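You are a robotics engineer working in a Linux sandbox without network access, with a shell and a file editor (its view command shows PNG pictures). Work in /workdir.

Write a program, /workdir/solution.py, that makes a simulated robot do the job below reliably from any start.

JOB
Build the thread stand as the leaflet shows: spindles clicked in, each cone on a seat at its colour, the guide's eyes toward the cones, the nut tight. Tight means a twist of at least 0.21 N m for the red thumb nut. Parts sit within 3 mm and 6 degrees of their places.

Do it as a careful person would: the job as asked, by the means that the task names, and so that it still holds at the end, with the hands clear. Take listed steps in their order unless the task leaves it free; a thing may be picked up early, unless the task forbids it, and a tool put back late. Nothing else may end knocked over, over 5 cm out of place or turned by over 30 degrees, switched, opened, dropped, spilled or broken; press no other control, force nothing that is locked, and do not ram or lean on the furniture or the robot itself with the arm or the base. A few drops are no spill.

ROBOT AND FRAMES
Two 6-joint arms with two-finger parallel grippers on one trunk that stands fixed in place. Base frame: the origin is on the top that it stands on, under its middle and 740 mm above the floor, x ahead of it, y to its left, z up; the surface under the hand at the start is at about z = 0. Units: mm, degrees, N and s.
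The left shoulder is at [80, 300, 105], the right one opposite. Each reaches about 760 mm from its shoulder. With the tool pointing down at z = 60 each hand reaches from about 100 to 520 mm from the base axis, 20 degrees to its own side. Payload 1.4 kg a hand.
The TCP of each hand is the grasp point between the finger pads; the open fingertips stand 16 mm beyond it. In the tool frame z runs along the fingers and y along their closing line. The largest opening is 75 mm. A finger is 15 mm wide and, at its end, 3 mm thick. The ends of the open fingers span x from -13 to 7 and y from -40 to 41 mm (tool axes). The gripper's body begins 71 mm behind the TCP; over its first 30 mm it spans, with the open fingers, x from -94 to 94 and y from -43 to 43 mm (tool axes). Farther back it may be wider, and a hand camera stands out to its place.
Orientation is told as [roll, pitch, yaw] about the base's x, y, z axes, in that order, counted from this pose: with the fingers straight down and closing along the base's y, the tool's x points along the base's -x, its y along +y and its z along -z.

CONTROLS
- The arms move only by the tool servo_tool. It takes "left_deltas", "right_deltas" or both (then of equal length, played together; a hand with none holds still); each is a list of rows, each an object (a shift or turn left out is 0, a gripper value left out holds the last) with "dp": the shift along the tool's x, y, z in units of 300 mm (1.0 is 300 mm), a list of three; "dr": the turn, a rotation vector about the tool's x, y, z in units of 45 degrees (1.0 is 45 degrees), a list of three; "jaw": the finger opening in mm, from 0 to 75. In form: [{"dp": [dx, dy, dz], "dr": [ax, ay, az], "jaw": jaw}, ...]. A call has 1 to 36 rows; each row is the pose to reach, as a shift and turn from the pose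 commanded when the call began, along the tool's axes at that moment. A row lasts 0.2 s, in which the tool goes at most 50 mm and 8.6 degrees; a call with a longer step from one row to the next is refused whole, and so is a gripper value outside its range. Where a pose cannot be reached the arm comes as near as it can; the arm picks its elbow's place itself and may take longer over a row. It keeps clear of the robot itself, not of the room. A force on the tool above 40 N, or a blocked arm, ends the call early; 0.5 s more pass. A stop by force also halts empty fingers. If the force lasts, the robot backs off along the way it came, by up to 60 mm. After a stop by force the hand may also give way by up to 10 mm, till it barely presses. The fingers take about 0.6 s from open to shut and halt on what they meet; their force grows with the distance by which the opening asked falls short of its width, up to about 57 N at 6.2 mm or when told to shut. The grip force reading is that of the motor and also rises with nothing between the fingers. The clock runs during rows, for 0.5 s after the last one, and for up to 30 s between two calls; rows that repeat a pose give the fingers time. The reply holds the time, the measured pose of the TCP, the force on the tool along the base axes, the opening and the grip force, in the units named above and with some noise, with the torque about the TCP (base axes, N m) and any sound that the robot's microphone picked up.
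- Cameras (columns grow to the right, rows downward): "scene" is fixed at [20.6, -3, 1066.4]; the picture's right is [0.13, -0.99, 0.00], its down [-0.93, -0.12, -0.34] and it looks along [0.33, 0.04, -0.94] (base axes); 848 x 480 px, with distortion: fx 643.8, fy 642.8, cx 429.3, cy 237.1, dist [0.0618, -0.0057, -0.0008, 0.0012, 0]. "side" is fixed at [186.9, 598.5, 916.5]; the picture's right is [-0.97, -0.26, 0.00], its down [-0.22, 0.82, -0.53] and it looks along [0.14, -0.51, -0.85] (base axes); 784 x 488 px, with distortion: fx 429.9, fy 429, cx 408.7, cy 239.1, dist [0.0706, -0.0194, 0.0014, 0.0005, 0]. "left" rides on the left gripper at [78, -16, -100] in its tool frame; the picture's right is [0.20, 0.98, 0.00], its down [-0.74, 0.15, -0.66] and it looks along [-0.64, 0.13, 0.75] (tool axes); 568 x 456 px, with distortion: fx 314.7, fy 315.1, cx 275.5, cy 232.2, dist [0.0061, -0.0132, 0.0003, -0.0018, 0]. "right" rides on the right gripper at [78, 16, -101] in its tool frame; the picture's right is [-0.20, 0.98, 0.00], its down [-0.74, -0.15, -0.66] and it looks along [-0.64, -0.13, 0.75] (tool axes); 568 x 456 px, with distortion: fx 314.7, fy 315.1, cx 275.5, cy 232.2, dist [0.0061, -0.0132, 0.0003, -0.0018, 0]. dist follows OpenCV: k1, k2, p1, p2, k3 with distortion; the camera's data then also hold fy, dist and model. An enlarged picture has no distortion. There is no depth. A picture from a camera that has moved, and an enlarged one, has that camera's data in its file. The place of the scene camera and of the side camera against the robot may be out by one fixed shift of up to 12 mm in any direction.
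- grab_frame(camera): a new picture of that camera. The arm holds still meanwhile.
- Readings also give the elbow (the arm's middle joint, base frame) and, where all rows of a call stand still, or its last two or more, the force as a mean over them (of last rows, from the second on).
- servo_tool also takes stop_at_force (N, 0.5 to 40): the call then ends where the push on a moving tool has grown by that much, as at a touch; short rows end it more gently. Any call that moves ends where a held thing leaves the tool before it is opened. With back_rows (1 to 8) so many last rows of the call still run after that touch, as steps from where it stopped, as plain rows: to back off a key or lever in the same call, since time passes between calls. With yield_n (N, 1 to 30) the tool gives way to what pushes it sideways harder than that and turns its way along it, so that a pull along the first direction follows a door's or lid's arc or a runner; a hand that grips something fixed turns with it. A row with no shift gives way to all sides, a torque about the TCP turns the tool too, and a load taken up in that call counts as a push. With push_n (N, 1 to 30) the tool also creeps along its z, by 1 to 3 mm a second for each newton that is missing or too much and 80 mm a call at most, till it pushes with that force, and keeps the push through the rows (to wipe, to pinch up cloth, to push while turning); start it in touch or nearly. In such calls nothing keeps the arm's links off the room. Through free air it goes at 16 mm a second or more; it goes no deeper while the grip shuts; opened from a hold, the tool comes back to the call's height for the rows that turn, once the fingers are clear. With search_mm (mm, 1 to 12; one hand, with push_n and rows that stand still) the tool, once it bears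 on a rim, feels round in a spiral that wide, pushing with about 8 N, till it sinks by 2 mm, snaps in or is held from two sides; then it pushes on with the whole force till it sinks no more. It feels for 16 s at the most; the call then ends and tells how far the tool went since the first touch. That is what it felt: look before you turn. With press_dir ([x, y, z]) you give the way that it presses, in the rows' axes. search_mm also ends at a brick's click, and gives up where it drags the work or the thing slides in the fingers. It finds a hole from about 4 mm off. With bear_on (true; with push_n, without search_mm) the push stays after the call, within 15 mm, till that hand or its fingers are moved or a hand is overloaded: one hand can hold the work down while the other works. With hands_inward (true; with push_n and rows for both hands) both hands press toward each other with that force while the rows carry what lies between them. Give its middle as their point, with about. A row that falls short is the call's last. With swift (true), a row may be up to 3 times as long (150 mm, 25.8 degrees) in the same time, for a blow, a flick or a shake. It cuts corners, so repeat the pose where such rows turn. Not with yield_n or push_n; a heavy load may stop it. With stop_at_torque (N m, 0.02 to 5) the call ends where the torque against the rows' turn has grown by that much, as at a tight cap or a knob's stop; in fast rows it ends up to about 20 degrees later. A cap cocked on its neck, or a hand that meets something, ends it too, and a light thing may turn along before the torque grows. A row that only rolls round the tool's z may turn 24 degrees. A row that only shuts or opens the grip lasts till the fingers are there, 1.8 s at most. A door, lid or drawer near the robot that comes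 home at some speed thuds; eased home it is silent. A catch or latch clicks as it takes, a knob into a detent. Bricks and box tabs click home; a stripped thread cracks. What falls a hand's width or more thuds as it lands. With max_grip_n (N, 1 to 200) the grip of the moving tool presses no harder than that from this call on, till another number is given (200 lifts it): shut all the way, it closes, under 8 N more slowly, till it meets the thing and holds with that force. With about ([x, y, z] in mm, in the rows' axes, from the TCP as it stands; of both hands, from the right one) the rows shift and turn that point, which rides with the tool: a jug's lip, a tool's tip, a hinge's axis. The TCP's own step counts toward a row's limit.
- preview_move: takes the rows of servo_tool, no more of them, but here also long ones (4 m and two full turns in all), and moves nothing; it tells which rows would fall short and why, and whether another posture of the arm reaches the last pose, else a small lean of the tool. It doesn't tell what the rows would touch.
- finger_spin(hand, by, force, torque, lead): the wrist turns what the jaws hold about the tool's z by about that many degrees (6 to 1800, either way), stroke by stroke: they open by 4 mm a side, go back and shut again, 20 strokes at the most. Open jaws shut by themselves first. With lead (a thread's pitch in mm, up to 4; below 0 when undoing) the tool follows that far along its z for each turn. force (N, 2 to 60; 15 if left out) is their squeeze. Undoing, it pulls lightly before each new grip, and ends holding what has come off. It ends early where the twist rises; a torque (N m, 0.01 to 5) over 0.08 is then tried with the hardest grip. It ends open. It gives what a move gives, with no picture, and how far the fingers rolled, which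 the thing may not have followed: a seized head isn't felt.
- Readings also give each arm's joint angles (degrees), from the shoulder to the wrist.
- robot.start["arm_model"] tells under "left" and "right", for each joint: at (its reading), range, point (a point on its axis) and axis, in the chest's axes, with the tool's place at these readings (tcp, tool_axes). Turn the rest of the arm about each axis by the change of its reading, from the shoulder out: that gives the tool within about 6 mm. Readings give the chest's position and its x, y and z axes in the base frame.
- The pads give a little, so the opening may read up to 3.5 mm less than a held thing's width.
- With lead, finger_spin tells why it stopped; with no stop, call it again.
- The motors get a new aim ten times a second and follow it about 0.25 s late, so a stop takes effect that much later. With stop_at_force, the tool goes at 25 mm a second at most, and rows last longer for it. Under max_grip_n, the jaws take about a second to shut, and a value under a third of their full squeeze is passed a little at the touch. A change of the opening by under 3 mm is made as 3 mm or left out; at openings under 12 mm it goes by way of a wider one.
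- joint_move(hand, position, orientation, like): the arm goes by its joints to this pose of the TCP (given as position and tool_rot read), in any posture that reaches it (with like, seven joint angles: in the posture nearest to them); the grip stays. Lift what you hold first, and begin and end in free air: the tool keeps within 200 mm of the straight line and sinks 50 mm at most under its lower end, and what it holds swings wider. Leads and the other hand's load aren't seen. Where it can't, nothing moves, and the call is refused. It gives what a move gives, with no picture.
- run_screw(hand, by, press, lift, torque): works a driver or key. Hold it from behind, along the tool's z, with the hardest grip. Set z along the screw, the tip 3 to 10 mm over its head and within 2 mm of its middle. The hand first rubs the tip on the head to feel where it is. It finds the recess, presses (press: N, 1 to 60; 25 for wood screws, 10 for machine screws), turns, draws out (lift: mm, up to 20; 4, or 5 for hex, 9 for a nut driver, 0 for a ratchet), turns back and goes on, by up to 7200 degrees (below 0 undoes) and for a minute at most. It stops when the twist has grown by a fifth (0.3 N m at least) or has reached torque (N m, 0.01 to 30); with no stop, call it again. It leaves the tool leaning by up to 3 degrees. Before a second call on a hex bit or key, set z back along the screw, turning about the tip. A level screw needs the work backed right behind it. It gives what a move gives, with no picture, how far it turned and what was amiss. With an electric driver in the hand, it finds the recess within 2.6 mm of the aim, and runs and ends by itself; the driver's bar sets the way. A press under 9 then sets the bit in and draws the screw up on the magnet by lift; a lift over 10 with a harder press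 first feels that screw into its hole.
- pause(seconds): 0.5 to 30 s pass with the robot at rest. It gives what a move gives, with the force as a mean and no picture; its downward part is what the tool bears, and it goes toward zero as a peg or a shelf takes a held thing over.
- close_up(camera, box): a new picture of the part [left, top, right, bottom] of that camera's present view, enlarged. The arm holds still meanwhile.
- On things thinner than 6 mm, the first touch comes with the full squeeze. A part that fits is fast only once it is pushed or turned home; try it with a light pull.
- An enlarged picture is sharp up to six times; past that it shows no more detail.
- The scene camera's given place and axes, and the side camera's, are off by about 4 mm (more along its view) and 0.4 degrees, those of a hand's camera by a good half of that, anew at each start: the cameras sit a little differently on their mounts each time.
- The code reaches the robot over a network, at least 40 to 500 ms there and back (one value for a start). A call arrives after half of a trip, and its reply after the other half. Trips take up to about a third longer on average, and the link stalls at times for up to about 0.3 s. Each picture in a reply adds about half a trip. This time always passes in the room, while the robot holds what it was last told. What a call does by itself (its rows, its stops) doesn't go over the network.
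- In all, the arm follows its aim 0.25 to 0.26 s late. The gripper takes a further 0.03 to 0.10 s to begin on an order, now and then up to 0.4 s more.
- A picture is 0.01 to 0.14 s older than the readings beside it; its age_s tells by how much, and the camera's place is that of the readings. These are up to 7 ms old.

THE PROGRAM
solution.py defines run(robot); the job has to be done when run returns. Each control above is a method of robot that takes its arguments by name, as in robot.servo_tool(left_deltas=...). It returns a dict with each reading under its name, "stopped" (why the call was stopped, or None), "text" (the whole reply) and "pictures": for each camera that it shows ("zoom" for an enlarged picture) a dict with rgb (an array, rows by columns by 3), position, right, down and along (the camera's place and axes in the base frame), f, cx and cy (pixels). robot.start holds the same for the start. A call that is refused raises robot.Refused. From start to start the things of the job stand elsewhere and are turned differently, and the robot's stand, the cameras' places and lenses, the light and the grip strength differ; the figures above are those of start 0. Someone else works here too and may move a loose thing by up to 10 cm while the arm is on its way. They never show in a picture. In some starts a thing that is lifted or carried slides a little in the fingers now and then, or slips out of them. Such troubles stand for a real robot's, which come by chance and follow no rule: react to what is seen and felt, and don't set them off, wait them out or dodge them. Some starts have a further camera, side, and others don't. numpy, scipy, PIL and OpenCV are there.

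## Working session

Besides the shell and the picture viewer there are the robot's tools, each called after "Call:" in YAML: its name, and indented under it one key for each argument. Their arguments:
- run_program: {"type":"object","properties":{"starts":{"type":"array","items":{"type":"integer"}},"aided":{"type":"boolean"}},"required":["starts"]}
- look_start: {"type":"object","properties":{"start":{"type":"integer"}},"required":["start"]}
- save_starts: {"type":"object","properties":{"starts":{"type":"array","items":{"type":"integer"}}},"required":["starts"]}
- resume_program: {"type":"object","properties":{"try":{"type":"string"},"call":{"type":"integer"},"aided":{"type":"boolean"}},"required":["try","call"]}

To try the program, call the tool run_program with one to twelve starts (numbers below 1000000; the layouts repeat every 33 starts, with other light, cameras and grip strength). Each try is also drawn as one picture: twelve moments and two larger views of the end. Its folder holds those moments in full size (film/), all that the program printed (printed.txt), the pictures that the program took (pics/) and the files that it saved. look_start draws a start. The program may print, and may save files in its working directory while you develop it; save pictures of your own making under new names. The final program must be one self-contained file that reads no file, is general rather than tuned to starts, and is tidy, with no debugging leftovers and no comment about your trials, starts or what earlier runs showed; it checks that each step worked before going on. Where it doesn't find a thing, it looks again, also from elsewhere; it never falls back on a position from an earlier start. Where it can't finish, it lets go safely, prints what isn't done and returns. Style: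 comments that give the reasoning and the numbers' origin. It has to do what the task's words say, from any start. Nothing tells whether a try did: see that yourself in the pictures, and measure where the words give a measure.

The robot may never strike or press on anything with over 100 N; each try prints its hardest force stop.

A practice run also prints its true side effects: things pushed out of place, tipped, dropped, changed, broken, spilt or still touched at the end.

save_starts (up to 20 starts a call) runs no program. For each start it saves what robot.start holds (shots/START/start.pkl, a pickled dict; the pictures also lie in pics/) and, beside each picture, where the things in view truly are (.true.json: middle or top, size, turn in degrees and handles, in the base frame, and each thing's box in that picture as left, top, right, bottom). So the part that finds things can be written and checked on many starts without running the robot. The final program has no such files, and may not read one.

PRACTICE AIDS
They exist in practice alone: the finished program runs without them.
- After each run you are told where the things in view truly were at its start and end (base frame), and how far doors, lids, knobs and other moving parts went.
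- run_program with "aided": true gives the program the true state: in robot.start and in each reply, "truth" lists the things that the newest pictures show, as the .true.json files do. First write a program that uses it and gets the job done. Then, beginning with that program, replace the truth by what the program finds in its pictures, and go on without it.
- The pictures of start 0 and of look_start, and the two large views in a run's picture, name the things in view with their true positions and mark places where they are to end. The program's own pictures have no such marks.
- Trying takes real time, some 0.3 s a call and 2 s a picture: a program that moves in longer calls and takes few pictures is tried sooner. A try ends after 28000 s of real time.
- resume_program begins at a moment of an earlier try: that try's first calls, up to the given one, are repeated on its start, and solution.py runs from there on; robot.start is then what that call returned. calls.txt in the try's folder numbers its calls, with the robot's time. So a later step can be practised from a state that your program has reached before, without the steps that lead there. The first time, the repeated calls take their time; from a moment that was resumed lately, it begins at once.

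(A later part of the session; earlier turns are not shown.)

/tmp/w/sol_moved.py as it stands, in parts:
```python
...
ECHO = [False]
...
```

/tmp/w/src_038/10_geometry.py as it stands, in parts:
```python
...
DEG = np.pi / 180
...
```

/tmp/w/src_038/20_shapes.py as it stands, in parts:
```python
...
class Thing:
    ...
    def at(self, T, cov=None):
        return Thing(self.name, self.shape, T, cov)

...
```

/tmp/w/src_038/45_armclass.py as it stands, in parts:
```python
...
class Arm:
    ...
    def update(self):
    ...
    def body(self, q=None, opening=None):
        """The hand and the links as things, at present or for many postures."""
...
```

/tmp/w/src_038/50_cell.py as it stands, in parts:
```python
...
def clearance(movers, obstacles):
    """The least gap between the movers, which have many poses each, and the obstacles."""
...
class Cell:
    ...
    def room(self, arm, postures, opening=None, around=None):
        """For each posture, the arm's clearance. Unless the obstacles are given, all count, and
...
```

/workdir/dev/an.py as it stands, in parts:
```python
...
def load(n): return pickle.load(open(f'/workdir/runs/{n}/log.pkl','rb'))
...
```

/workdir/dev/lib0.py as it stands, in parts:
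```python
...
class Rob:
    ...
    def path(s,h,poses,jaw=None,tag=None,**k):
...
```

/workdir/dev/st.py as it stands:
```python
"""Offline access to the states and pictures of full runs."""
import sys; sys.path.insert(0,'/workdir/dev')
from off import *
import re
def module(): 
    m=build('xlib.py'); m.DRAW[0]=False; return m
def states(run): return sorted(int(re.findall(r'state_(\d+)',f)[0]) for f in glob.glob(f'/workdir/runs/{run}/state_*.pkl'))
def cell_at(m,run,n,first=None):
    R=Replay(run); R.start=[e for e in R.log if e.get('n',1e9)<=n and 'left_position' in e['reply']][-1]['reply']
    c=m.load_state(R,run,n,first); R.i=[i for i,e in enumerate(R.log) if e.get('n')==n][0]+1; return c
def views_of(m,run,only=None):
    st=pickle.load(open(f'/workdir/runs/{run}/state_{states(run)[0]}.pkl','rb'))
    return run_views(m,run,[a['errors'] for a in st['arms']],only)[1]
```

Call:
run_program:
  starts: [134,58,59,60,61,62,63,64,65]

```text
start 134: the program ran to its end; ended at 1835 s after 866 calls; force stops 0; side effects: none; picture: runs/038_start134/film.png
truly, at the start (base frame, mm): thread stand base middle [375.0, -68.0, 20.0], turned 12.0 degrees; grey cone seat middle [371.0, -221.0, 17.0], turned 24.0 degrees; teal thread cone middle [306.0, 426.0, 50.0], turned -95.0 degrees; grey cone seat middle [181.0, -297.0, 17.0], turned -113.0 degrees; pink thread cone middle [328.0, 149.0, 50.0], turned -110.0 degrees; grey cone seat middle [271.0, -591.0, 17.0], turned -60.0 degrees; yellow thread cone middle [163.0, 129.0, 50.0], turned -162.0 degrees; grey cone seat middle [349.0, -331.0, 17.0], turned 63.0 degrees; purple thread cone middle [314.0, 324.0, 50.0], turned -64.0 degrees; grey cone seat middle [265.0, -386.0, 17.0],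 turned 90.0 degrees; black thread cone middle [243.0, 121.0, 50.0], turned 78.0 degrees; square mast middle [485.0, -515.0, 104.0], turned -90.0 degrees; thread guide bar middle [572.0, 198.0, 9.0], turned -5.0 degrees; steel spindle middle [485.0, -305.0, 57.0], turned 90.0 degrees; steel spindle middle [485.0, -347.0, 57.0], turned 90.0 degrees; steel spindle middle [485.0, -389.0, 57.0], turned 90.0 degrees
truly, at the end (base frame, mm): thread stand base middle [375.0, -68.0, 20.0], turned 12.0 degrees; grey cone seat middle [519.0, -60.0, 38.0], turned 51.0 degrees; teal thread cone middle [237.0, -117.0, 75.0], turned 163.0 degrees; grey cone seat middle [308.0, -104.0, 38.0], turned 4.0 degrees; pink thread cone middle [307.0, -105.0, 75.0], turned -117.0 degrees; grey cone seat middle [378.0, -90.0, 38.0], turned 12.0 degrees; yellow thread cone middle [377.0, -90.0, 75.0], turned 145.0 degrees; grey cone seat middle [449.0, -74.0, 38.0], turned 93.0 degrees; purple thread cone middle [449.0, -74.0, 75.0], turned -134.0 degrees; grey cone seat middle [238.0, -118.0, 38.0], turned 178.0 degrees; black thread cone middle [518.0, -60.0, 75.0], turned 36.0 degrees; square mast middle [367.0, -29.0, 103.0], turned -79.0 degrees; thread guide bar middle [368.0, -41.0, 177.0], turned 11.0 degrees; steel spindle middle [520.0, -60.0, 55.0], turned 132.0 degrees; steel spindle middle [450.0, -75.0, 55.0], turned 132.0 degrees; steel spindle middle [309.0, -104.0, 55.0], turned 147.0 degrees
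Trouble: the bar has slipped out of the fingers.
The thread stand is built.
fitted 18
calls 866 clock 1834 real 2373 cpu 234

start 58: the program ran to its end; ended at 1662 s after 767 calls; force stops 0; side effects: none; picture: runs/038_start58/film.png
truly, at the start (base frame, mm): thread stand base middle [346.0, 26.0, 20.0], turned -84.0 degrees; grey cone seat middle [101.0, -171.0, 17.0], turned 44.0 degrees; teal thread cone middle [263.0, 466.0, 50.0], turned 151.0 degrees; grey cone seat middle [274.0, -330.0, 17.0], turned 93.0 degrees; pink thread cone middle [411.0, 271.0, 50.0], turned -104.0 degrees; grey cone seat middle [187.0, -478.0, 17.0], turned -82.0 degrees; yellow thread cone middle [174.0, 88.0, 50.0], turned -162.0 degrees; grey cone seat middle [396.0, -292.0, 17.0], turned -99.0 degrees; purple thread cone middle [392.0, 370.0, 50.0], turned 140.0 degrees; grey cone seat middle [303.0, -430.0, 17.0], turned -165.0 degrees; black thread cone middle [307.0, 371.0, 50.0], turned -3.0 degrees; square mast middle [485.0, -415.0, 104.0], turned -90.0 degrees; thread guide bar middle [520.0, 49.0, 15.0], turned -70.0 degrees; steel spindle middle [485.0, -205.0, 57.0], turned 90.0 degrees; steel spindle middle [485.0, -247.0, 57.0], turned 90.0 degrees; steel spindle middle [485.0, -289.0, 57.0], turned 90.0 degrees
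truly, at the end (base frame, mm): thread stand base middle [346.0, 26.0, 20.0], turned -84.0 degrees; grey cone seat middle [323.0, 24.0, 38.0], turned 36.0 degrees; teal thread cone middle [307.0, 169.0, 75.0], turned 90.0 degrees; grey cone seat middle [307.0, 168.0, 38.0], turned -171.0 degrees; pink thread cone middle [314.0, 97.0, 75.0], turned -143.0 degrees; grey cone seat middle [315.0, 96.0, 38.0], turned 13.0 degrees; yellow thread cone middle [323.0, 25.0, 75.0], turned -164.0 degrees; grey cone seat middle [340.0, -119.0, 38.0], turned -61.0 degrees; purple thread cone middle [334.0, -48.0, 75.0], turned 75.0 degrees; grey cone seat middle [333.0, -48.0, 38.0], turned -107.0 degrees; black thread cone middle [340.0, -118.0, 75.0], turned -69.0 degrees; square mast middle [385.0, 31.0, 103.0], turned -85.0 degrees; thread guide bar middle [373.0, 30.0, 177.0], turned -84.0 degrees; steel spindle middle [340.0, -119.0, 55.0], turned 81.0 degrees; steel spindle middle [308.0, 167.0, 55.0], turned 156.0 degrees; steel spindle middle [332.0, -48.0, 55.0], turned 141.0 degrees
The thread stand is built.
fitted 18
calls 767 clock 1662 real 2183 cpu 191

start 59: the program ran to its end; ended at 1751 s after 724 calls; force stops 0; side effects: none; picture: runs/038_start59/film.png
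truly, at the start (base frame, mm): thread stand base middle [248.0, -70.0, 20.0], turned -178.0 degrees; grey cone seat middle [236.0, -234.0, 17.0], turned -20.0 degrees; teal thread cone middle [369.0, 492.0, 50.0], turned -128.0 degrees; grey cone seat middle [270.0, -379.0, 17.0], turned 5.0 degrees; pink thread cone middle [426.0, 168.0, 50.0], turned 32.0 degrees; grey cone seat middle [402.0, -479.0, 17.0], turned 22.0 degrees; yellow thread cone middle [373.0, 74.0, 50.0], turned 15.0 degrees; grey cone seat middle [337.0, -236.0, 17.0], turned -53.0 degrees; purple thread cone middle [332.0, 265.0, 50.0], turned -99.0 degrees; grey cone seat middle [414.0, -376.0, 17.0], turned 80.0 degrees; black thread cone middle [318.0, 185.0, 50.0], turned 50.0 degrees; square mast middle [485.0, -415.0, 104.0], turned -90.0 degrees; thread guide bar middle [542.0, 203.0, 16.0], turned 80.0 degrees; steel spindle middle [485.0, -205.0, 57.0], turned 90.0 degrees; steel spindle middle [485.0, -247.0, 57.0], turned 90.0 degrees; steel spindle middle [485.0, -289.0, 57.0], turned 90.0 degrees
truly, at the end (base frame, mm): thread stand base middle [248.0, -70.0, 20.0], turned -178.0 degrees; grey cone seat middle [103.0, -54.0, 38.0], turned 57.0 degrees; teal thread cone middle [390.0, -40.0, 75.0], turned 159.0 degrees; grey cone seat middle [175.0, -50.0, 38.0], turned 113.0 degrees; pink thread cone middle [318.0, -44.0, 75.0], turned 13.0 degrees; grey cone seat middle [247.0, -48.0, 38.0], turned 113.0 degrees; yellow thread cone middle [246.0, -49.0, 75.0], turned 5.0 degrees; grey cone seat middle [391.0, -42.0, 38.0], turned -23.0 degrees; purple thread cone middle [175.0, -50.0, 75.0], turned -158.0 degrees; grey cone seat middle [319.0, -44.0, 38.0], turned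 138.0 degrees; black thread cone middle [103.0, -55.0, 75.0], turned 51.0 degrees; square mast middle [250.0, -110.0, 103.0], turned -88.0 degrees; thread guide bar middle [250.0, -97.0, 177.0], turned -178.0 degrees; steel spindle middle [391.0, -42.0, 55.0], turned 77.0 degrees; steel spindle middle [319.0, -45.0, 55.0], turned 92.0 degrees; steel spindle middle [175.0, -51.0, 55.0], turned 107.0 degrees
The thread stand is built.
fitted 18
calls 724 clock 1750 real 2278 cpu 265

start 60: the program ran to its end; ended at 1650 s after 810 calls; force stops 0; side effects: none; picture: runs/038_start60/film.png
truly, at the start (base frame, mm): thread stand base middle [344.0, 21.0, 20.0], turned -87.0 degrees; grey cone seat middle [162.0, -161.0, 17.0], turned -97.0 degrees; teal thread cone middle [136.0, 397.0, 50.0], turned 153.0 degrees; grey cone seat middle [292.0, -376.0, 17.0], turned 71.0 degrees; pink thread cone middle [445.0, 313.0, 50.0], turned -71.0 degrees; grey cone seat middle [298.0, -525.0, 17.0], turned -103.0 degrees; yellow thread cone middle [151.0, 209.0, 50.0], turned 105.0 degrees; grey cone seat middle [304.0, -288.0, 17.0], turned -12.0 degrees; purple thread cone middle [364.0, 372.0, 50.0], turned 161.0 degrees; grey cone seat middle [394.0, -377.0, 17.0], turned 26.0 degrees; black thread cone middle [363.0, 280.0, 50.0], turned 98.0 degrees; square mast middle [485.0, -415.0, 104.0], turned -90.0 degrees; thread guide bar middle [533.0, 159.0, 19.0], turned 89.0 degrees; steel spindle middle [485.0, -205.0, 57.0], turned 90.0 degrees; steel spindle middle [485.0, -247.0, 57.0], turned 90.0 degrees; steel spindle middle [485.0, -289.0, 57.0], turned 90.0 degrees
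truly, at the end (base frame, mm): thread stand base middle [344.0, 21.0, 20.0], turned -87.0 degrees; grey cone seat middle [321.0, 19.0, 38.0], turned -47.0 degrees; teal thread cone middle [313.0, 164.0, 75.0], turned 44.0 degrees; grey cone seat middle [317.0, 92.0, 38.0], turned 147.0 degrees; pink thread cone middle [316.0, 93.0, 75.0], turned -117.0 degrees; grey cone seat middle [325.0, -52.0, 38.0], turned -23.0 degrees; yellow thread cone middle [320.0, 18.0, 75.0], turned 103.0 degrees; grey cone seat middle [329.0, -124.0, 38.0], turned 12.0 degrees; purple thread cone middle [324.0, -52.0, 75.0], turned 87.0 degrees; grey cone seat middle [313.0, 163.0, 38.0], turned 105.0 degrees; black thread cone middle [329.0, -124.0, 75.0], turned 45.0 degrees; square mast middle [383.0, 23.0, 103.0], turned -88.0 degrees; thread guide bar middle [370.0, 22.0, 177.0], turned -87.0 degrees; steel spindle middle [314.0, 164.0, 55.0], turned 154.0 degrees; steel spindle middle [329.0, -124.0, 55.0], turned 78.0 degrees; steel spindle middle [318.0, 92.0, 55.0], turned 167.0 degrees
Trouble: no grip takes the bar to its place.
Trouble: no grip takes the bar to its place.
The thread stand is built.
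fitted 18
calls 810 clock 1650 real 2196 cpu 257

start 61: the program ran to its end; ended at 1918 s after 871 calls; force stops 0; side effects: none; picture: runs/038_start61/film.png
truly, at the start (base frame, mm): thread stand base middle [313.0, -166.0, 20.0], turned 164.0 degrees; grey cone seat middle [249.0, -439.0, 17.0], turned 78.0 degrees; teal thread cone middle [208.0, 194.0, 50.0], turned 41.0 degrees; grey cone seat middle [130.0, -441.0, 17.0], turned 152.0 degrees; pink thread cone middle [325.0, 33.0, 50.0], turned -10.0 degrees; grey cone seat middle [269.0, -636.0, 17.0], turned 1.0 degrees; yellow thread cone middle [236.0, 21.0, 50.0], turned -72.0 degrees; grey cone seat middle [369.0, -387.0, 17.0], turned 80.0 degrees; purple thread cone middle [404.0, 51.0, 50.0], turned 166.0 degrees; grey cone seat middle [387.0, -505.0, 17.0], turned 153.0 degrees; black thread cone middle [95.0, 33.0, 50.0], turned 137.0 degrees; square mast middle [485.0, -615.0, 104.0], turned -90.0 degrees; thread guide bar middle [547.0, -23.0, 6.0], turned -89.0 degrees; steel spindle middle [485.0, -405.0, 57.0], turned 90.0 degrees; steel spindle middle [485.0, -447.0, 57.0], turned 90.0 degrees; steel spindle middle [485.0, -489.0, 57.0], turned 90.0 degrees
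truly, at the end (base frame, mm): thread stand base middle [317.0, -169.0, 20.0], turned 164.0 degrees; grey cone seat middle [393.0, -168.0, 38.0], turned 171.0 degrees; teal thread cone middle [463.0, -188.0, 75.0], turned -9.0 degrees; grey cone seat middle [184.0, -108.0, 38.0], turned -145.0 degrees; pink thread cone middle [392.0, -168.0, 75.0], turned -37.0 degrees; grey cone seat middle [323.0, -148.0, 38.0], turned 106.0 degrees; yellow thread cone middle [323.0, -149.0, 75.0], turned -109.0 degrees; grey cone seat middle [253.0, -129.0, 38.0], turned 140.0 degrees; purple thread cone middle [254.0, -130.0, 75.0], turned 146.0 degrees; grey cone seat middle [462.0, -187.0, 38.0], turned -162.0 degrees; black thread cone middle [185.0, -110.0, 75.0], turned -144.0 degrees; square mast middle [306.0, -208.0, 103.0], turned -109.0 degrees; thread guide bar middle [310.0, -196.0, 177.0], turned 161.0 degrees; steel spindle middle [462.0, -187.0, 55.0], turned 119.0 degrees; steel spindle middle [392.0, -168.0, 55.0], turned 119.0 degrees; steel spindle middle [254.0, -128.0, 55.0], turned 149.0 degrees
Trouble: the nut is not on the stud.
The thread stand is built.
fitted 18
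calls 871 clock 1918 real 2397 cpu 201

start 62: the program ran to its end; ended at 1744 s after 794 calls; force stops 0; side effects: none; picture: runs/038_start62/film.png
truly, at the start (base frame, mm): thread stand base middle [272.0, 68.0, 20.0], turned 149.0 degrees; grey cone seat middle [277.0, -130.0, 17.0], turned 7.0 degrees; teal thread cone middle [101.0, 562.0, 50.0], turned -23.0 degrees; grey cone seat middle [144.0, -206.0, 17.0], turned -36.0 degrees; pink thread cone middle [366.0, 348.0, 50.0], turned 96.0 degrees; grey cone seat middle [192.0, -303.0, 17.0], turned -130.0 degrees; yellow thread cone middle [246.0, 343.0, 50.0], turned -145.0 degrees; grey cone seat middle [411.0, -178.0, 17.0], turned 65.0 degrees; purple thread cone middle [292.0, 454.0, 50.0], turned 133.0 degrees; grey cone seat middle [317.0, -255.0, 17.0], turned -156.0 degrees; black thread cone middle [189.0, 481.0, 50.0], turned 6.0 degrees; square mast middle [485.0, -315.0, 104.0], turned -90.0 degrees; thread guide bar middle [494.0, 398.0, 20.0], turned -98.0 degrees; steel spindle middle [485.0, -105.0, 57.0], turned 90.0 degrees; steel spindle middle [485.0, -147.0, 57.0], turned 90.0 degrees; steel spindle middle [485.0, -189.0, 57.0], turned 90.0 degrees
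truly, at the end (base frame, mm): thread stand base middle [272.0, 68.0, 20.0], turned 149.0 degrees; grey cone seat middle [283.0, 87.0, 38.0], turned 22.0 degrees; teal thread cone middle [406.0, 13.0, 75.0], turned -153.0 degrees; grey cone seat middle [222.0, 124.0, 38.0], turned -25.0 degrees; pink thread cone middle [347.0, 51.0, 75.0], turned 33.0 degrees; grey cone seat middle [160.0, 161.0, 38.0], turned 36.0 degrees; yellow thread cone middle [282.0, 88.0, 75.0], turned 122.0 degrees; grey cone seat middle [407.0, 13.0, 38.0], turned 93.0 degrees; purple thread cone middle [220.0, 125.0, 75.0], turned 47.0 degrees; grey cone seat middle [346.0, 50.0, 38.0], turned -111.0 degrees; black thread cone middle [159.0, 162.0, 75.0], turned -62.0 degrees; square mast middle [252.0, 33.0, 103.0], turned -34.0 degrees; thread guide bar middle [259.0, 44.0, 177.0], turned 148.0 degrees; steel spindle middle [407.0, 13.0, 55.0], turned 74.0 degrees; steel spindle middle [346.0, 50.0, 55.0], turned 74.0 degrees; steel spindle middle [284.0, 87.0, 55.0], turned 164.0 degrees
Trouble: the spindle has not clicked in.
Trouble: the seat is not where it was.
The thread stand is built.
fitted 18
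calls 794 clock 1744 real 2236 cpu 230

start 63: the program ran to its end; ended at 753 s after 317 calls; force stops 0; side effects: cone spindle is still touched; picture: runs/038_start63/film.png
truly, at the start (base frame, mm): thread stand base middle [258.0, 32.0, 20.0], turned -15.0 degrees; grey cone seat middle [276.0, -184.0, 17.0], turned 89.0 degrees; teal thread cone middle [276.0, 565.0, 50.0], turned -22.0 degrees; grey cone seat middle [182.0, -241.0, 17.0], turned -166.0 degrees; pink thread cone middle [416.0, 362.0, 50.0], turned -81.0 degrees; grey cone seat middle [155.0, -349.0, 17.0], turned -77.0 degrees; yellow thread cone middle [297.0, 341.0, 50.0], turned -2.0 degrees; grey cone seat middle [378.0, -183.0, 17.0], turned 104.0 degrees; purple thread cone middle [356.0, 519.0, 50.0], turned 177.0 degrees; grey cone seat middle [379.0, -303.0, 17.0], turned 162.0 degrees; black thread cone middle [280.0, 429.0, 50.0], turned 65.0 degrees; square mast middle [485.0, -315.0, 104.0], turned -90.0 degrees; thread guide bar middle [381.0, 228.0, 10.0], turned 14.0 degrees; steel spindle middle [485.0, -105.0, 57.0], turned 90.0 degrees; steel spindle middle [485.0, -147.0, 57.0], turned 90.0 degrees; steel spindle middle [485.0, -189.0, 57.0], turned 90.0 degrees
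truly, at the end (base frame, mm): thread stand base middle [258.0, 32.0, 20.0], turned -15.0 degrees; grey cone seat middle [276.0, -184.0, 17.0], turned 89.0 degrees; teal thread cone middle [276.0, 565.0, 50.0], turned -22.0 degrees; grey cone seat middle [182.0, -241.0, 17.0], turned -166.0 degrees; pink thread cone middle [416.0, 362.0, 50.0], turned -81.0 degrees; grey cone seat middle [155.0, -349.0, 17.0], turned -77.0 degrees; yellow thread cone middle [297.0, 341.0, 50.0], turned -2.0 degrees; grey cone seat middle [378.0, -183.0, 17.0], turned 104.0 degrees; purple thread cone middle [356.0, 519.0, 50.0], turned 177.0 degrees; grey cone seat middle [379.0, -303.0, 17.0], turned 162.0 degrees; black thread cone middle [280.0, 429.0, 50.0], turned 65.0 degrees; square mast middle [485.0, -315.0, 104.0], turned -90.0 degrees; thread guide bar middle [381.0, 228.0, 10.0], turned 14.0 degrees; steel spindle middle [392.0, -27.0, 55.0], turned 63.0 degrees; steel spindle middle [252.0, 10.0, 55.0], turned 105.0 degrees; steel spindle middle [255.0, -536.0, 302.0], turned -1.0 degrees
Trouble: joint_move was refused: it found no way there; nothing moved.
Trouble: the right arm stopped: out of reach.
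Trouble: the right arm stopped: out of reach.
Trouble: the right arm stopped: out of reach.
Trouble: joint_move was refused: it found no way there; nothing moved.
Trouble: joint_move was refused: it found no way there; nothing moved.
Trouble: joint_move was refused: it found no way there; nothing moved.
Trouble: joint_move was refused: it found no way there; nothing moved.
Trouble: joint_move was refused: it found no way there; nothing moved.
Giving up, as joint_move was refused: it found no way there; nothing moved. Not done: spindles, seats, cones, mast, bar, nut.
fitted 3
calls 310 clock 753 real 967 cpu 217

start 64: the program ran to its end; ended at 1672 s after 783 calls; force stops 0; side effects: none; picture: runs/038_start64/film.png
truly, at the start (base frame, mm): thread stand base middle [320.0, -161.0, 20.0], turned 171.0 degrees; grey cone seat middle [175.0, -319.0, 17.0], turned 54.0 degrees; teal thread cone middle [222.0, 330.0, 50.0], turned 26.0 degrees; grey cone seat middle [247.0, -446.0, 17.0], turned 142.0 degrees; pink thread cone middle [367.0, 162.0, 50.0], turned 159.0 degrees; grey cone seat middle [306.0, -645.0, 17.0], turned -50.0 degrees; yellow thread cone middle [253.0, 12.0, 50.0], turned -79.0 degrees; grey cone seat middle [391.0, -328.0, 17.0], turned 22.0 degrees; purple thread cone middle [372.0, 330.0, 50.0], turned 112.0 degrees; grey cone seat middle [359.0, -478.0, 17.0], turned 84.0 degrees; black thread cone middle [187.0, 203.0, 50.0], turned -178.0 degrees; square mast middle [485.0, -515.0, 104.0], turned -90.0 degrees; thread guide bar middle [468.0, 297.0, 9.0], turned 95.0 degrees; steel spindle middle [485.0, -305.0, 57.0], turned 90.0 degrees; steel spindle middle [485.0, -347.0, 57.0], turned 90.0 degrees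; steel spindle middle [485.0, -389.0, 57.0], turned 90.0 degrees
truly, at the end (base frame, mm): thread stand base middle [320.0, -161.0, 20.0], turned 171.0 degrees; grey cone seat middle [180.0, -117.0, 38.0], turned 163.0 degrees; teal thread cone middle [465.0, -163.0, 75.0], turned 39.0 degrees; grey cone seat middle [394.0, -150.0, 38.0], turned 175.0 degrees; pink thread cone middle [392.0, -151.0, 75.0], turned 132.0 degrees; grey cone seat middle [252.0, -128.0, 38.0], turned 62.0 degrees; yellow thread cone middle [324.0, -139.0, 75.0], turned -76.0 degrees; grey cone seat middle [465.0, -161.0, 38.0], turned 39.0 degrees; purple thread cone middle [251.0, -127.0, 75.0], turned 29.0 degrees; grey cone seat middle [323.0, -139.0, 38.0], turned 175.0 degrees; black thread cone middle [179.0, -118.0, 75.0], turned 159.0 degrees; square mast middle [314.0, -200.0, 103.0], turned -100.0 degrees; thread guide bar middle [316.0, -188.0, 177.0], turned 170.0 degrees; steel spindle middle [466.0, -161.0, 55.0], turned 66.0 degrees; steel spindle middle [394.0, -150.0, 55.0], turned 126.0 degrees; steel spindle middle [252.0, -128.0, 55.0], turned 141.0 degrees
Trouble: the yellow cone has slipped out of the fingers.
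The thread stand is built.
fitted 18
calls 783 clock 1671 real 2215 cpu 266

start 65: the program ran to its end; ended at 1653 s after 742 calls; force stops 0; side effects: none; picture: runs/038_start65/film.png
truly, at the start (base frame, mm): thread stand base middle [246.0, -5.0, 20.0], turned 97.0 degrees; grey cone seat middle [160.0, -270.0, 17.0], turned 147.0 degrees; teal thread cone middle [318.0, 427.0, 50.0], turned 26.0 degrees; grey cone seat middle [272.0, -344.0, 17.0], turned 60.0 degrees; pink thread cone middle [372.0, 233.0, 50.0], turned 121.0 degrees; grey cone seat middle [255.0, -447.0, 17.0], turned 67.0 degrees; yellow thread cone middle [76.0, 151.0, 50.0], turned -110.0 degrees; grey cone seat middle [414.0, -257.0, 17.0], turned -148.0 degrees; purple thread cone middle [405.0, 372.0, 50.0], turned 13.0 degrees; grey cone seat middle [397.0, -390.0, 17.0], turned 87.0 degrees; black thread cone middle [213.0, 304.0, 50.0], turned -149.0 degrees; square mast middle [485.0, -415.0, 104.0], turned -90.0 degrees; thread guide bar middle [495.0, 275.0, 20.0], turned 88.0 degrees; steel spindle middle [485.0, -205.0, 57.0], turned 90.0 degrees; steel spindle middle [485.0, -247.0, 57.0], turned 90.0 degrees; steel spindle middle [485.0, -289.0, 57.0], turned 90.0 degrees
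truly, at the end (base frame, mm): thread stand base middle [246.0, -5.0, 20.0], turned 97.0 degrees; grey cone seat middle [257.0, 69.0, 38.0], turned -12.0 degrees; teal thread cone middle [285.0, -144.0, 75.0], turned -58.0 degrees; grey cone seat middle [267.0, -2.0, 38.0], turned 109.0 degrees; pink thread cone middle [276.0, -74.0, 75.0], turned 69.0 degrees; grey cone seat middle [248.0, 140.0, 38.0], turned 166.0 degrees; yellow thread cone middle [267.0, -2.0, 75.0], turned -110.0 degrees; grey cone seat middle [276.0, -74.0, 38.0], turned -126.0 degrees; purple thread cone middle [257.0, 69.0, 75.0], turned -54.0 degrees; grey cone seat middle [286.0, -145.0, 38.0], turned 57.0 degrees; black thread cone middle [247.0, 141.0, 75.0], turned 140.0 degrees; square mast middle [206.0, -11.0, 103.0], turned 8.0 degrees; thread guide bar middle [219.0, -9.0, 177.0], turned 98.0 degrees; steel spindle middle [249.0, 140.0, 55.0], turned 172.0 degrees; steel spindle middle [267.0, -2.0, 55.0], turned 158.0 degrees; steel spindle middle [258.0, 69.0, 55.0], turned -128.0 degrees
Trouble: the seat was missed by the fingers.
The thread stand is built.
fitted 18
calls 742 clock 1652 real 2127 cpu 220
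```

```bash
cd /workdir; cp -r src /tmp/w/src_038; show(){ awk -F'[][]' -v a=$2 -v b=$3 '$2>=a && $2<=b' runs/038_start$1/notes.txt | grep -E '^\[' | grep -vE "inspect|likely| hyp " | cut -c1-${4:-250}; }; show 63 205 320 230 | head -70
```

```text
[205]    | head pan, tilt: [3.2, 51.3]
[205] STATE spindle clock 554
[205] PLAN spindle 0.91 [('right', 10, 20)]
[206]    | head pan, tilt: [3.2, 51.3]
[208]    | head pan, tilt: [3.2, 51.3]
[210]    | head pan, tilt: [3.2, 51.3]
[211]    | head pan, tilt: [3.2, 51.3]
[212]    | head pan, tilt: [3.2, 51.3]
[212] at grip rot[-0.4  -0.1  -0.11] mm[-0.35  0.53 -2.35]
[213]    | head pan, tilt: [3.2, 51.3]
[213] shut 9.00 50.0 rot[-0.4  -0.27 -0.24] mm[ 0.32  0.73 -3.19]
[214]    | head pan, tilt: [3.2, 51.3]
[214] lifted 9.00 [-5.8 -2.5 -3.7]
[215]    | head pan, tilt: [3.2, 51.3]
[216]    | head pan, tilt: [3.2, 51.3]
[218] work <spindle [390.9 -28.4  30.2] lean 0.8 yaw -119.9 sup 0.89/149> <base [257.7  32.4   0.6] lean 0.1 yaw -14.9 sup 0.91/256> rot[ 0.02 -0.03 -0.  ] mm[0.84 0.58 0.99] rot[-0.02  0.08  0.02] mm[-0.1   0.28  0.64] ov_007.jpg
[219]    | head pan, tilt: [3.2, 51.3]
[220]    | head pan, tilt: [3.2, 51.3]
[221]    | head pan, tilt: [3.2, 51.3]
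[222]    | head pan, tilt: [3.2, 51.3]
[222] lined up rot[-0.16 -0.19 -0.27] mm[-0.09 -0.08 -0.97]
[224] work <spindle [391.3 -25.8  21.5] lean 0.2 yaw -120.2 sup 0.92/143> <base [258.   32.4   0.2] lean 0.1 yaw -14.9 sup 1.00/81> rot[ 0.05 -0.11  0.  ] mm[0.16 0.07 0.04] rot[-0.05 -0.02 -0.01] mm[0.16 0.28 0.18] ov_008.jpg
[224] lined up rot[-0.08 -0.19 -0.24] mm[-0.14  0.07 -0.75]
[225]    | head pan, tilt: [3.2, 51.3]
[225] enter [-0.83 -0.51 -5.05] [-0.1  0.7  1.9]
[226]    | head pan, tilt: [3.2, 51.3]
[226] press 10 rot[-0.19  0.2   0.06] mm[-1.   -0.36 -1.04] [ 2.   1.6 10.5]
[227]    | head pan, tilt: [3.2, 51.3]
[227] press 14 rot[-0.21  0.22  0.05] mm[-0.91 -0.3  -1.92] [ 1.2  0.1 13.1]
[228]    | head pan, tilt: [3.2, 51.3]
[228] press 18 rot[-0.21  0.36  0.07] mm[-1.46 -0.23 -3.21] [ 0.2  0.5 16.1]
[229]    | head pan, tilt: [3.2, 51.3]
[229]    | heard: snap
[229] press 22 rot[-0.31  0.55 -0.01] mm[-1.78 -0.28 -5.03] [-3.4 -1.8 18. ]
[230]    | head pan, tilt: [3.2, 51.3]
[231]    | head pan, tilt: [3.2, 51.3]
[232]    | head pan, tilt: [3.2, 51.3]
[233]    | head pan, tilt: [3.2, 51.3]
[234] measure <spindle [390.9 -25.9   6.9] lean 0.2 yaw -14.9 sup 0.94/119> <base [257.6  32.3   0.3] lean 0.1 yaw -14.9 sup 0.97/130> rot[ 0.03  0.18 -0.  ] mm[-0.18  0.    0.21] ov_009.jpg
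[235]    | head pan, tilt: [3.2, 51.3]
[235] STATE spindle clock 610
[235] PLAN spindle 0.79 [('right', 10, 10)]
[236]    | head pan, tilt: [3.2, 51.3]
[238]    | head pan, tilt: [3.2, 51.3]
[239]    | head pan, tilt: [3.2, 51.3]
[239] at grip rot[-0.05  0.44  0.03] mm[-0.21 -0.88 -2.24]
[240]    | head pan, tilt: [3.2, 51.3]
[240] shut 8.70 50.1 rot[-0.07  0.42  0.03] mm[-0.2  -0.84 -2.09]
[241]    | head pan, tilt: [3.2, 51.3]
[241] lifted 8.70 [-6.1 -2.2 -3.8]
[242]    | head pan, tilt: [3.2, 51.3]
[243]    | head pan, tilt: [3.2, 51.3]
[244]    | head pan, tilt: [3.2, 51.3]
[245]    | head pan, tilt: [3.2, 51.3]
[247] work <spindle [250.5   9.9  30.1] lean 0.6 yaw -75.1 sup 0.89/149> <base [257.9  32.3   0.4] lean 0.1 yaw -14.9 sup 0.94/498> rot[-0.2   0.08  0.01] mm[-0.2  -0.21 -0.19] rot[-0.04  0.05 -0.  ] mm[0.1  0.15 0.41] ov_011.jpg
[248]    | head pan, tilt: [3.2, 51.3]
[249]    | head pan, tilt: [3.2, 51.3]
[249] lined up rot[-0.26  0.07 -0.13] mm[-0.07 -0.19 -0.06]
[251] work <spindle [252.3  10.9  22. ] lean 0.1 yaw -75.0 sup 0.89/140> <base [258.5  32.1  -0.1] lean 0.1 yaw -14.9 sup 0.93/169> rot[ 0.18 -0.14  0.  ] mm[ 0.12  0.09 -0.33] rot[-0.15  0.01 -0.02] mm[ 0.65 -0.08 -0.14] ov_012.j
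[252]    | head pan, tilt: [3.2, 51.3]
[253]    | head pan, tilt: [3.2, 51.3]
[253] lined up rot[ 0.11 -0.11 -0.07] mm[-0.06  0.49  0.13]
[254]    | head pan, tilt: [3.2, 51.3]
[254] enter [-0.65 -0.19 -6.98] [-0.5  0.   0.5]
[255]    | head pan, tilt: [3.2, 51.3]
[255] press 10 rot[-0.19  0.24  0.02] mm[-0.96 -0.15 -0.23] [ 1.8  2.7 10.9]
[256]    | head pan, tilt: [3.2, 51.3]
[256] press 14 rot[-0.18  0.27  0.07] mm[-1.12 -0.21 -0.65] [ 0.1  2.2 12.9]
[257]    | head pan, tilt: [3.2, 51.3]
[257] press 18 rot[-0.3   0.31  0.  ] mm[-1.42 -0.59 -1.54] [ 0.   0.6 17.4]
```

```bash
cd /workdir; grep -lE "head pan" runs/*/notes.txt; show(){ awk -F'[][]' -v a=$2 -v b=$3 '$2>=a && $2<=b' runs/038_start$1/notes.txt | grep -E '^\[' | grep -vE "inspect|likely| hyp |head pan" | cut -c1-${4:-250}; }; show 63 262 320 260 | head -60; python3 - <<'EOF'
import pickle,glob
for n in range(40):
    try: s=pickle.load(open(f'/workdir/shots/{n}/start.pkl','rb'))
    except Exception as e: continue
    ks=[k for k in s if 'head' in k]
    if ks: print(n,ks,[s[k] for k in ks],list(s['pictures']),s['pictures']['scene']['position'])
EOF
```

```text
runs/038_start63/notes.txt
[263] measure <spindle [251.9  10.5   6.9] lean 0.4 yaw -15.0 sup 0.91/118> <base [257.9  31.8   0.3] lean 0.2 yaw -15.0 sup 0.95/401> rot[-0.08  0.21  0.  ] mm[-0.27 -0.03  0.01] ov_013.jpg
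[265] STATE spindle clock 671
[265] PLAN spindle 0.40 [('right', 10, 10)]
[270] at grip rot[ 0.07  0.11 -0.32] mm[-0.03 -0.38 -2.65]
[271] shut 8.70 50.2 rot[-0.02  0.29 -0.36] mm[-0.77 -0.7  -2.75]
[272] lifted 8.70 [-7.  -2.2 -3.9]
[278] work <spindle [182.4  27.7  29.5] lean 0.5 yaw -60.3 sup 0.87/131> <base [258.2  32.4  -0.1] lean 0.2 yaw -15.0 sup 0.90/479> rot[-0.25  0.08 -0.  ] mm[-0.05 -0.26 -1.04] rot[ 0.02  0.16 -0.06] mm[ 0.37  0.28 -0.08] ov_016.jpg
[288] lined up rot[-0.14  0.02 -0.03] mm[-0.07 -1.02 -0.45]
[290] work <spindle [182.9  28.7  21.7] lean 0.2 yaw -60.0 sup 0.91/131> <base [258.5  32.    0.3] lean 0.1 yaw -15.0 sup 1.00/67> rot[ 0.28 -0.06 -0.  ] mm[-0.04 -0.01 -0.  ] rot[-0.03  0.07 -0.14] mm[ 0.7  -0.12  0.24] ov_017.jpg
[293] lined up rot[0.23 0.03 0.03] mm[-0.14 -0.47 -0.37]
[294]    | right hand out of reach, approached as far as the arm can: row 2 (row 2: the arm would meet the other arm; short by 4.0 mm and 1.0 degrees)
[294] TROUBLE joint_move was refused: it found no way there; nothing moved ^^^^^^^^^^^^^^^^^^^^^^^^^^^^^^^
[295]    | right hand out of reach, approached as far as the arm can: row 1 (row 1: the arm would meet the other arm; short by 5.0 mm and 0.0 degrees)
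[296] TROUBLE the right arm stopped: out of reach , in lift
[297]    | right hand out of reach, approached as far as the arm can: row 1 (row 1: the arm would meet the other arm; short by 4.0 mm and 0.0 degrees)
[298] TROUBLE the right arm stopped: out of reach , in lift
[299]    | right hand out of reach, approached as far as the arm can: row 1 (row 1: the arm would meet the other arm; short by 5.0 mm and 0.0 degrees)
[300] TROUBLE the right arm stopped: out of reach , in lift
[301]    | right hand out of reach, approached as far as the arm can: row 1 (row 1: the arm would meet the other arm; short by 4.0 mm and 0.0 degrees)
[301] TROUBLE joint_move was refused: it found no way there; nothing moved ^^^^^^^^^^^^^^^^^^^^^^^^^^^^^^^
[302]    | right hand out of reach, approached as far as the arm can: row 1 (row 1: the arm would meet the other arm; short by 5.0 mm and 0.0 degrees)
[302] TROUBLE joint_move was refused: it found no way there; nothing moved ^^^^^^^^^^^^^^^^^^^^^^^^^^^^^^^
[303]    | right hand out of reach, approached as far as the arm can: row 1 (row 1: the arm would meet the other arm; short by 5.0 mm and 0.0 degrees)
[303] TROUBLE joint_move was refused: it found no way there; nothing moved ^^^^^^^^^^^^^^^^^^^^^^^^^^^^^^^
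[304]    | right hand out of reach, approached as far as the arm can: row 1 (row 1: the arm would meet the other arm; short by 5.0 mm and 0.0 degrees)
[304] TROUBLE joint_move was refused: it found no way there; nothing moved ^^^^^^^^^^^^^^^^^^^^^^^^^^^^^^^
[305]    | right hand out of reach, approached as far as the arm can: row 1 (row 1: the arm would meet the other arm; short by 5.0 mm and 0.0 degrees)
[305] TROUBLE joint_move was refused: it found no way there; nothing moved ^^^^^^^^^^^^^^^^^^^^^^^^^^^^^^^
[306]    | right hand out of reach, approached as far as the arm can: row 1 (row 1: the arm would meet the other arm; short by 5.0 mm and 0.0 degrees)
```

View /workdir/runs/038_start63/film.png

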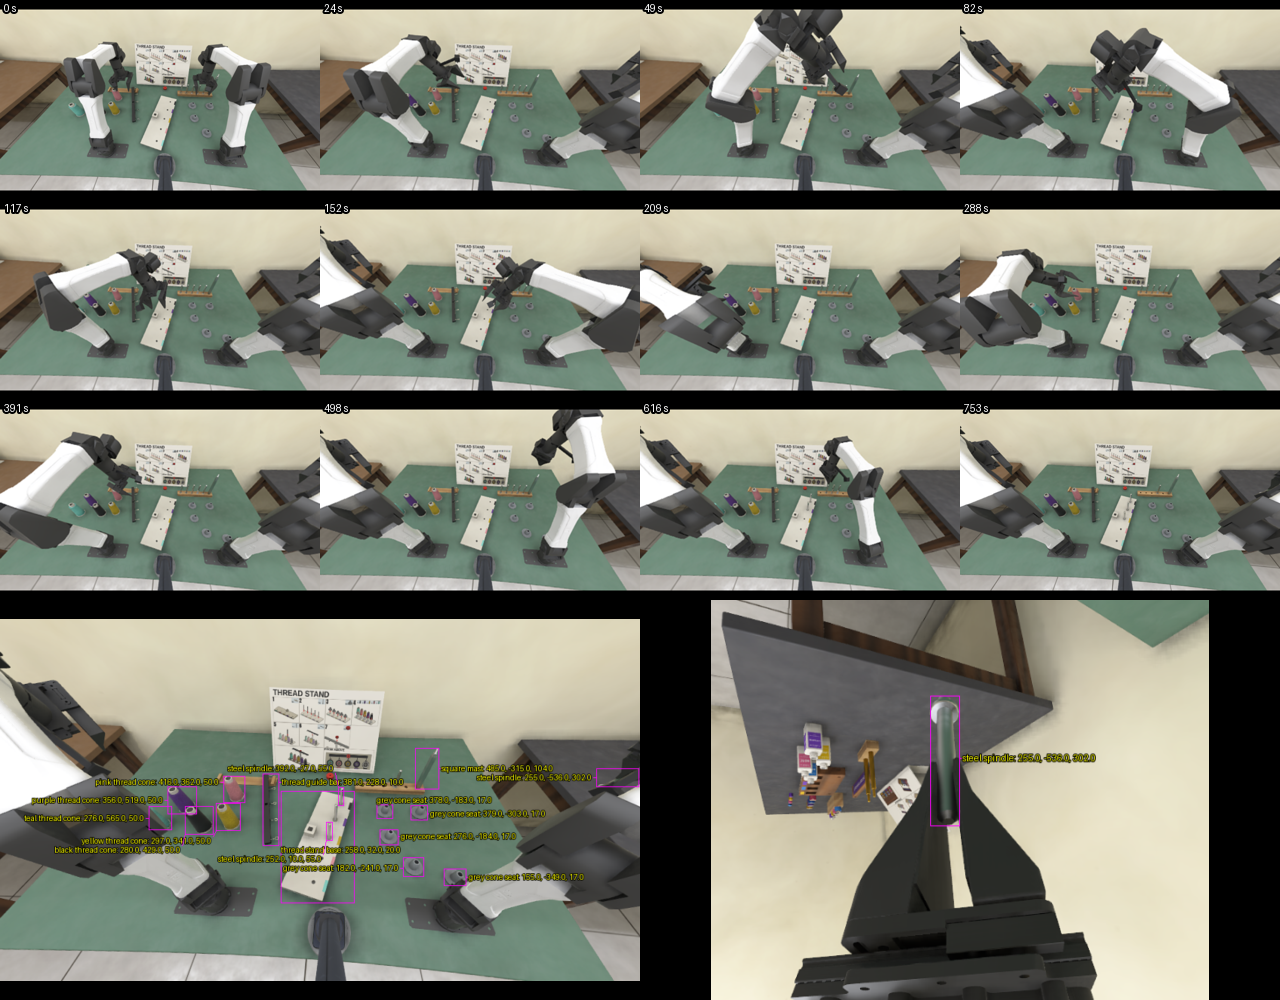

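```bash
cd /workdir; cat > /tmp/w/h1.py <<'EOF'
import sys; sys.path.insert(0,'/workdir/dev')
from st import *
m=module(); m.ECHO[0]=False; DEG=m.DEG; np.set_printoptions(precision=1,suppress=True)
run='038_start63'
L=pickle.load(open(f'runs/{run}/log.pkl','rb')); s=L['start']
print(s['text'][-700:]); print({k:(v['position'],v['along'],v['f'],v['rgb'].shape if 'rgb' in v else None) for k,v in s['pictures'].items()}); print(s['arm_model']['left']['point'][0],s['arm_model']['right']['point'][0])
c=cell_at(m,run,265)
for e in L['log']:
    if e.get('n') in (277,293,294,306) and 'left_position' in e['reply']:
        c.reply=e['reply']; [a.update() for a in c.arms]
        l,r=c.arms; print(e['n'],l.q/DEG,r.q/DEG,'room',c.room(r,r.q[None]),c.room(l,l.q[None]))
        for a in r.body():
            print('   ',a.name,[round(float(m.clearance([a.at(a.T[None])],[b])[0])) for b in l.body()])
EOF
python3 /tmp/w/h1.py; grep -n "^LINKS\|^KEEP_OUT\|^CAMERA_CASE\|^BRACKET" -B2 -A5 src/*.py | cut -c1-200; grep -E "^\[" runs/038_start63/notes.txt | grep -v "head pan" | head -30 | cut -c1-200
```

```text
n: [398.6, 295.2, 120.2]
left_tool_rot: [-0.4, 0.1, 0.0]
left_contact_force: [-0.7, 1.0, -0.3]
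left_wrist_torque: [-0.01, 0.01, 0.03]
left_gripper_width: 75.1
left_gripper_force: 0.0
left_joint angles: [0.5, 24.9, 0.0, 75.3, 79.9, 89.6, 0.6]
left_elbow: [191.0, 299.2, 344.9]
right_position: [389.0, -220.4, 124.3]
right_tool_rot: [0.4, 0.7, 0.0]
right_contact_force: [0.7, 0.2, -1.4]
right_wrist_torque: [0.03, -0.02, 0.01]
right_gripper_width: 75.1
right_gripper_force: 0.0
right_joint angles: [11.8, 25.2, 0.0, 74.0, 81.4, 89.5, 11.8]
right_elbow: [190.1, -273.0, 343.9]
chest position: [0.0, -0.1, 104.9]
chest axes: [[1.0, 0.0, 0.0], [0.0, 1.0, 0.0], [0.0, 0.0, 1.0]]
head pan, tilt: [3.2, 51.3]
{'scene': (array([-76. ,   4.7, 629.1]), array([ 0.6,  0. , -0.8]), 282.4, (480, 848, 3)), 'right': (array([ 312.6, -204.3,  225.7]), array([ 0.6, -0.1, -0.8]), 314.7, (456, 568, 3)), 'left': (array([320. , 280. , 220.7]), array([ 0.6,  0.1, -0.8]), 314.7, (456, 568, 3)), 'side': (array([705.4, 573.2, 913.8]), array([-0.5, -0.4, -0.8]), 597.5, (488, 784, 3))}
[60.0, 300.0, -40.9] [60.0, -300.0, -40.9]
293 [-22.6 -19.7 100.3  81.4  17.8  67.9] [70.8 15.7 90.2 60.1 -3.1 -4.3] room [32.9] [35.]
    hand [45, 45, 45, 45, 45, 45, 45, 45]
    camera [45, 45, 45, 45, 45, 45, 45, 45]
    bracket [45, 45, 45, 45, 45, 45, 45, 45]
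    link [43, 45, 45, 45, 45, 45, 45, 45]
    link [45, 45, 45, 45, 45, 45, 45, 45]
    link [45, 45, 45, 45, 45, 45, 45, 45]
    link [45, 45, 45, 45, 45, 45, 45, 45]
    foot [45, 45, 45, 45, 45, 45, 45, 45]
294 [-22.6 -19.7 100.3  81.4  17.8  67.9] [70.9 15.7 91.  59.2 -3.  -4.2] room [31.4] [35.]
    hand [45, 45, 45, 45, 45, 45, 45, 45]
    camera [45, 45, 45, 45, 45, 45, 45, 45]
    bracket [45, 45, 45, 45, 45, 45, 45, 45]
    link [41, 45, 45, 45, 45, 45, 45, 45]
    link [45, 45, 45, 45, 45, 45, 45, 45]
    link [45, 45, 45, 45, 45, 45, 45, 45]
    link [45, 45, 45, 45, 45, 45, 45, 45]
    foot [45, 45, 45, 45, 45, 45, 45, 45]
306 [-22.7 -19.8 100.4  81.4  17.8  67.9] [71.  15.7 91.1 59.1 -3.1 -4.2] room [31.4] [35.]
    hand [45, 45, 45, 45, 45, 45, 45, 45]
    camera [45, 45, 45, 45, 45, 45, 45, 45]
    bracket [45, 45, 45, 45, 45, 45, 45, 45]
    link [41, 45, 45, 45, 45, 45, 45, 45]
    link [45, 45, 45, 45, 45, 45, 45, 45]
    link [45, 45, 45, 45, 45, 45, 45, 45]
    link [45, 45, 45, 45, 45, 45, 45, 45]
    foot [45, 45, 45, 45, 45, 45, 45, 45]
src/20_shapes.py-208-
src/20_shapes.py-209-# The camera's case and its bracket, in the camera's frame, then the arm's links in their frames.
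src/20_shapes.py:210:CAMERA_CASE = Shape([box((-22, 22), (-13, 13), (-26, -1))])
src/20_shapes.py:211:BRACKET = Shape([box((-20, 76), (-22, 22), (-126, -110))])
src/20_shapes.py:212:LINKS = [Shape([drum((55, 0), (55, 150))]), Shape([box((-40, 40), (-48, 48), (-40, 300))]),
src/20_shapes.py-213-         Shape([box((-40, 275), (-40, 40), (-35, 95))]), Shape([box((-38, 38), (-45, 45), (-105, 35))])]
src/20_shapes.py-214-# The robot keeps a hand out of these boxes round an arm's foot, its column and its upper link, as
src/20_shapes.py-215-# preview_move tells.
src/20_shapes.py:216:KEEP_OUT = [Shape([box((-36, 36), (-104, 104), (0, 70))]), Shape([box((-55, 55), (-34, 34), (0, 142))]),
src/20_shapes.py-217-            Shape([box((-41, 41), (-27, 27), (-35, 290))])]
[8] candidate <base [256.7  28.5   0. ] lean 0.0 yaw 165.2 sup 0.39/138> 0.72 0.46
[8] candidate <base [256.9  28.8   0. ] lean 0.0 yaw -14.9 sup 1.00/347> 0.72 0.82
[8] candidate <rack [ 482.8 -213.6    0. ] lean 0.0 yaw 89.9 sup 0.85/128> 0.63 0.76
[8] rack end 0.44
[8] rack end 0.54
[8] candidate <rack [491.9 350.    0. ] lean 0.0 yaw 89.0 sup 0.30/45> 0.47 0.46
[8] candidate <rack [ 507.8 -720.6    0. ] lean 0.0 yaw 0.8 sup 0.30/40> 0.40 0.23
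[8] candidate <rack [495.2 265.6   0. ] lean 0.0 yaw 98.7 sup 0.25/37> 0.38 0.39
[8] candidate <rack [ 437.1 -619.9    0. ] lean 0.0 yaw 0.4 sup 0.40/53> 0.34 0.23
[8] candidate <rack [ 441.3 -619.9    0. ] lean 0.0 yaw 0.4 sup 0.38/50> 0.34 0.23
[8] rack end 0.10
[8] rack end 0.09
[10] base sighting left <base [266.2  30.9  -5.1] lean 3.3 yaw -15.1 sup 0.99/318> rot[ 0.43 -3.28 -0.12] mm[ 9.26  2.07 -5.16]
[10] model left [ -5.39   2.22  87.47  79.92  32.29 -82.71] 0.08
[14] base sighting left <base [260.9  27.1   2.9] lean 0.6 yaw -14.5 sup 0.99/289> rot[-0.08 -0.56  0.19] mm[ 5.03 -3.03  2.87]
[14] model left [-81.68 -23.22 108.12  76.02 -25.63 108.23] 0.45
[17] base sighting left <base [257.5  32.2  -1.4] lean 0.2 yaw -14.5 sup 0.98/277> rot[-0.15  0.2   0.1 ] mm[ 0.01  1.97 -1.4 ]
[17] model left [-65.29  -6.37  96.29  71.52 -10.89   0.06] 0.78
[20] base sighting left <base [258.3  32.   -0.7] lean 0.1 yaw -14.7 sup 1.00/265> rot[-0.09  0.09  0.06] mm[-0.13  0.25 -0.68]
[20] model left [-66.49   4.97  85.1   70.03 -14.6  -79.71] 0.82
[24] base sighting right <base [265.3  38.2   3.9] lean 4.1 yaw -14.4 sup 1.00/265> rot[ 1.18 -3.97  0.47] mm[6.79 6.04 3.86]
[24] model right [  5.11  -5.6  106.71  73.28 -51.93  28.98] 0.18
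[27] base sighting right <base [255.9  44.8   2.7] lean 1.5 yaw -15.0 sup 1.00/305> rot[1.43 0.31 0.03] mm[-1.47 11.81  2.65]
[27] model right [  65.74  -12.02   94.14   65.02   12.48 -111.1 ] 0.59
[30] base sighting right <base [262.   28.7   0.7] lean 0.3 yaw -14.9 sup 1.00/277> rot[-0.29  0.09 -0.26] mm[ 3.07 -3.77  0.66]
[30] model right [72.09 17.2  69.41 77.81 12.53 83.9 ] 1.59
[35] base sighting left <base [257.5  32.3  -0.1] lean 0.2 yaw -14.9 sup 0.97/322> rot[ 0.1   0.22 -0.1 ] mm[-0.82 -0.42 -0.11]
[35] model left [-37.4  -18.97 111.98  75.16  19.89  73.2 ] 1.61
[38] base sighting left <base [256.9  32.6  -0.8] lean 0.2 yaw -15.0 sup 1.00/262> rot[-0.14  0.09 -0.16] mm[-1.34 -0.28 -0.77]
[38] model left [-38.68 -30.38 123.18  43.9   14.57 -68.71] 1.57
```

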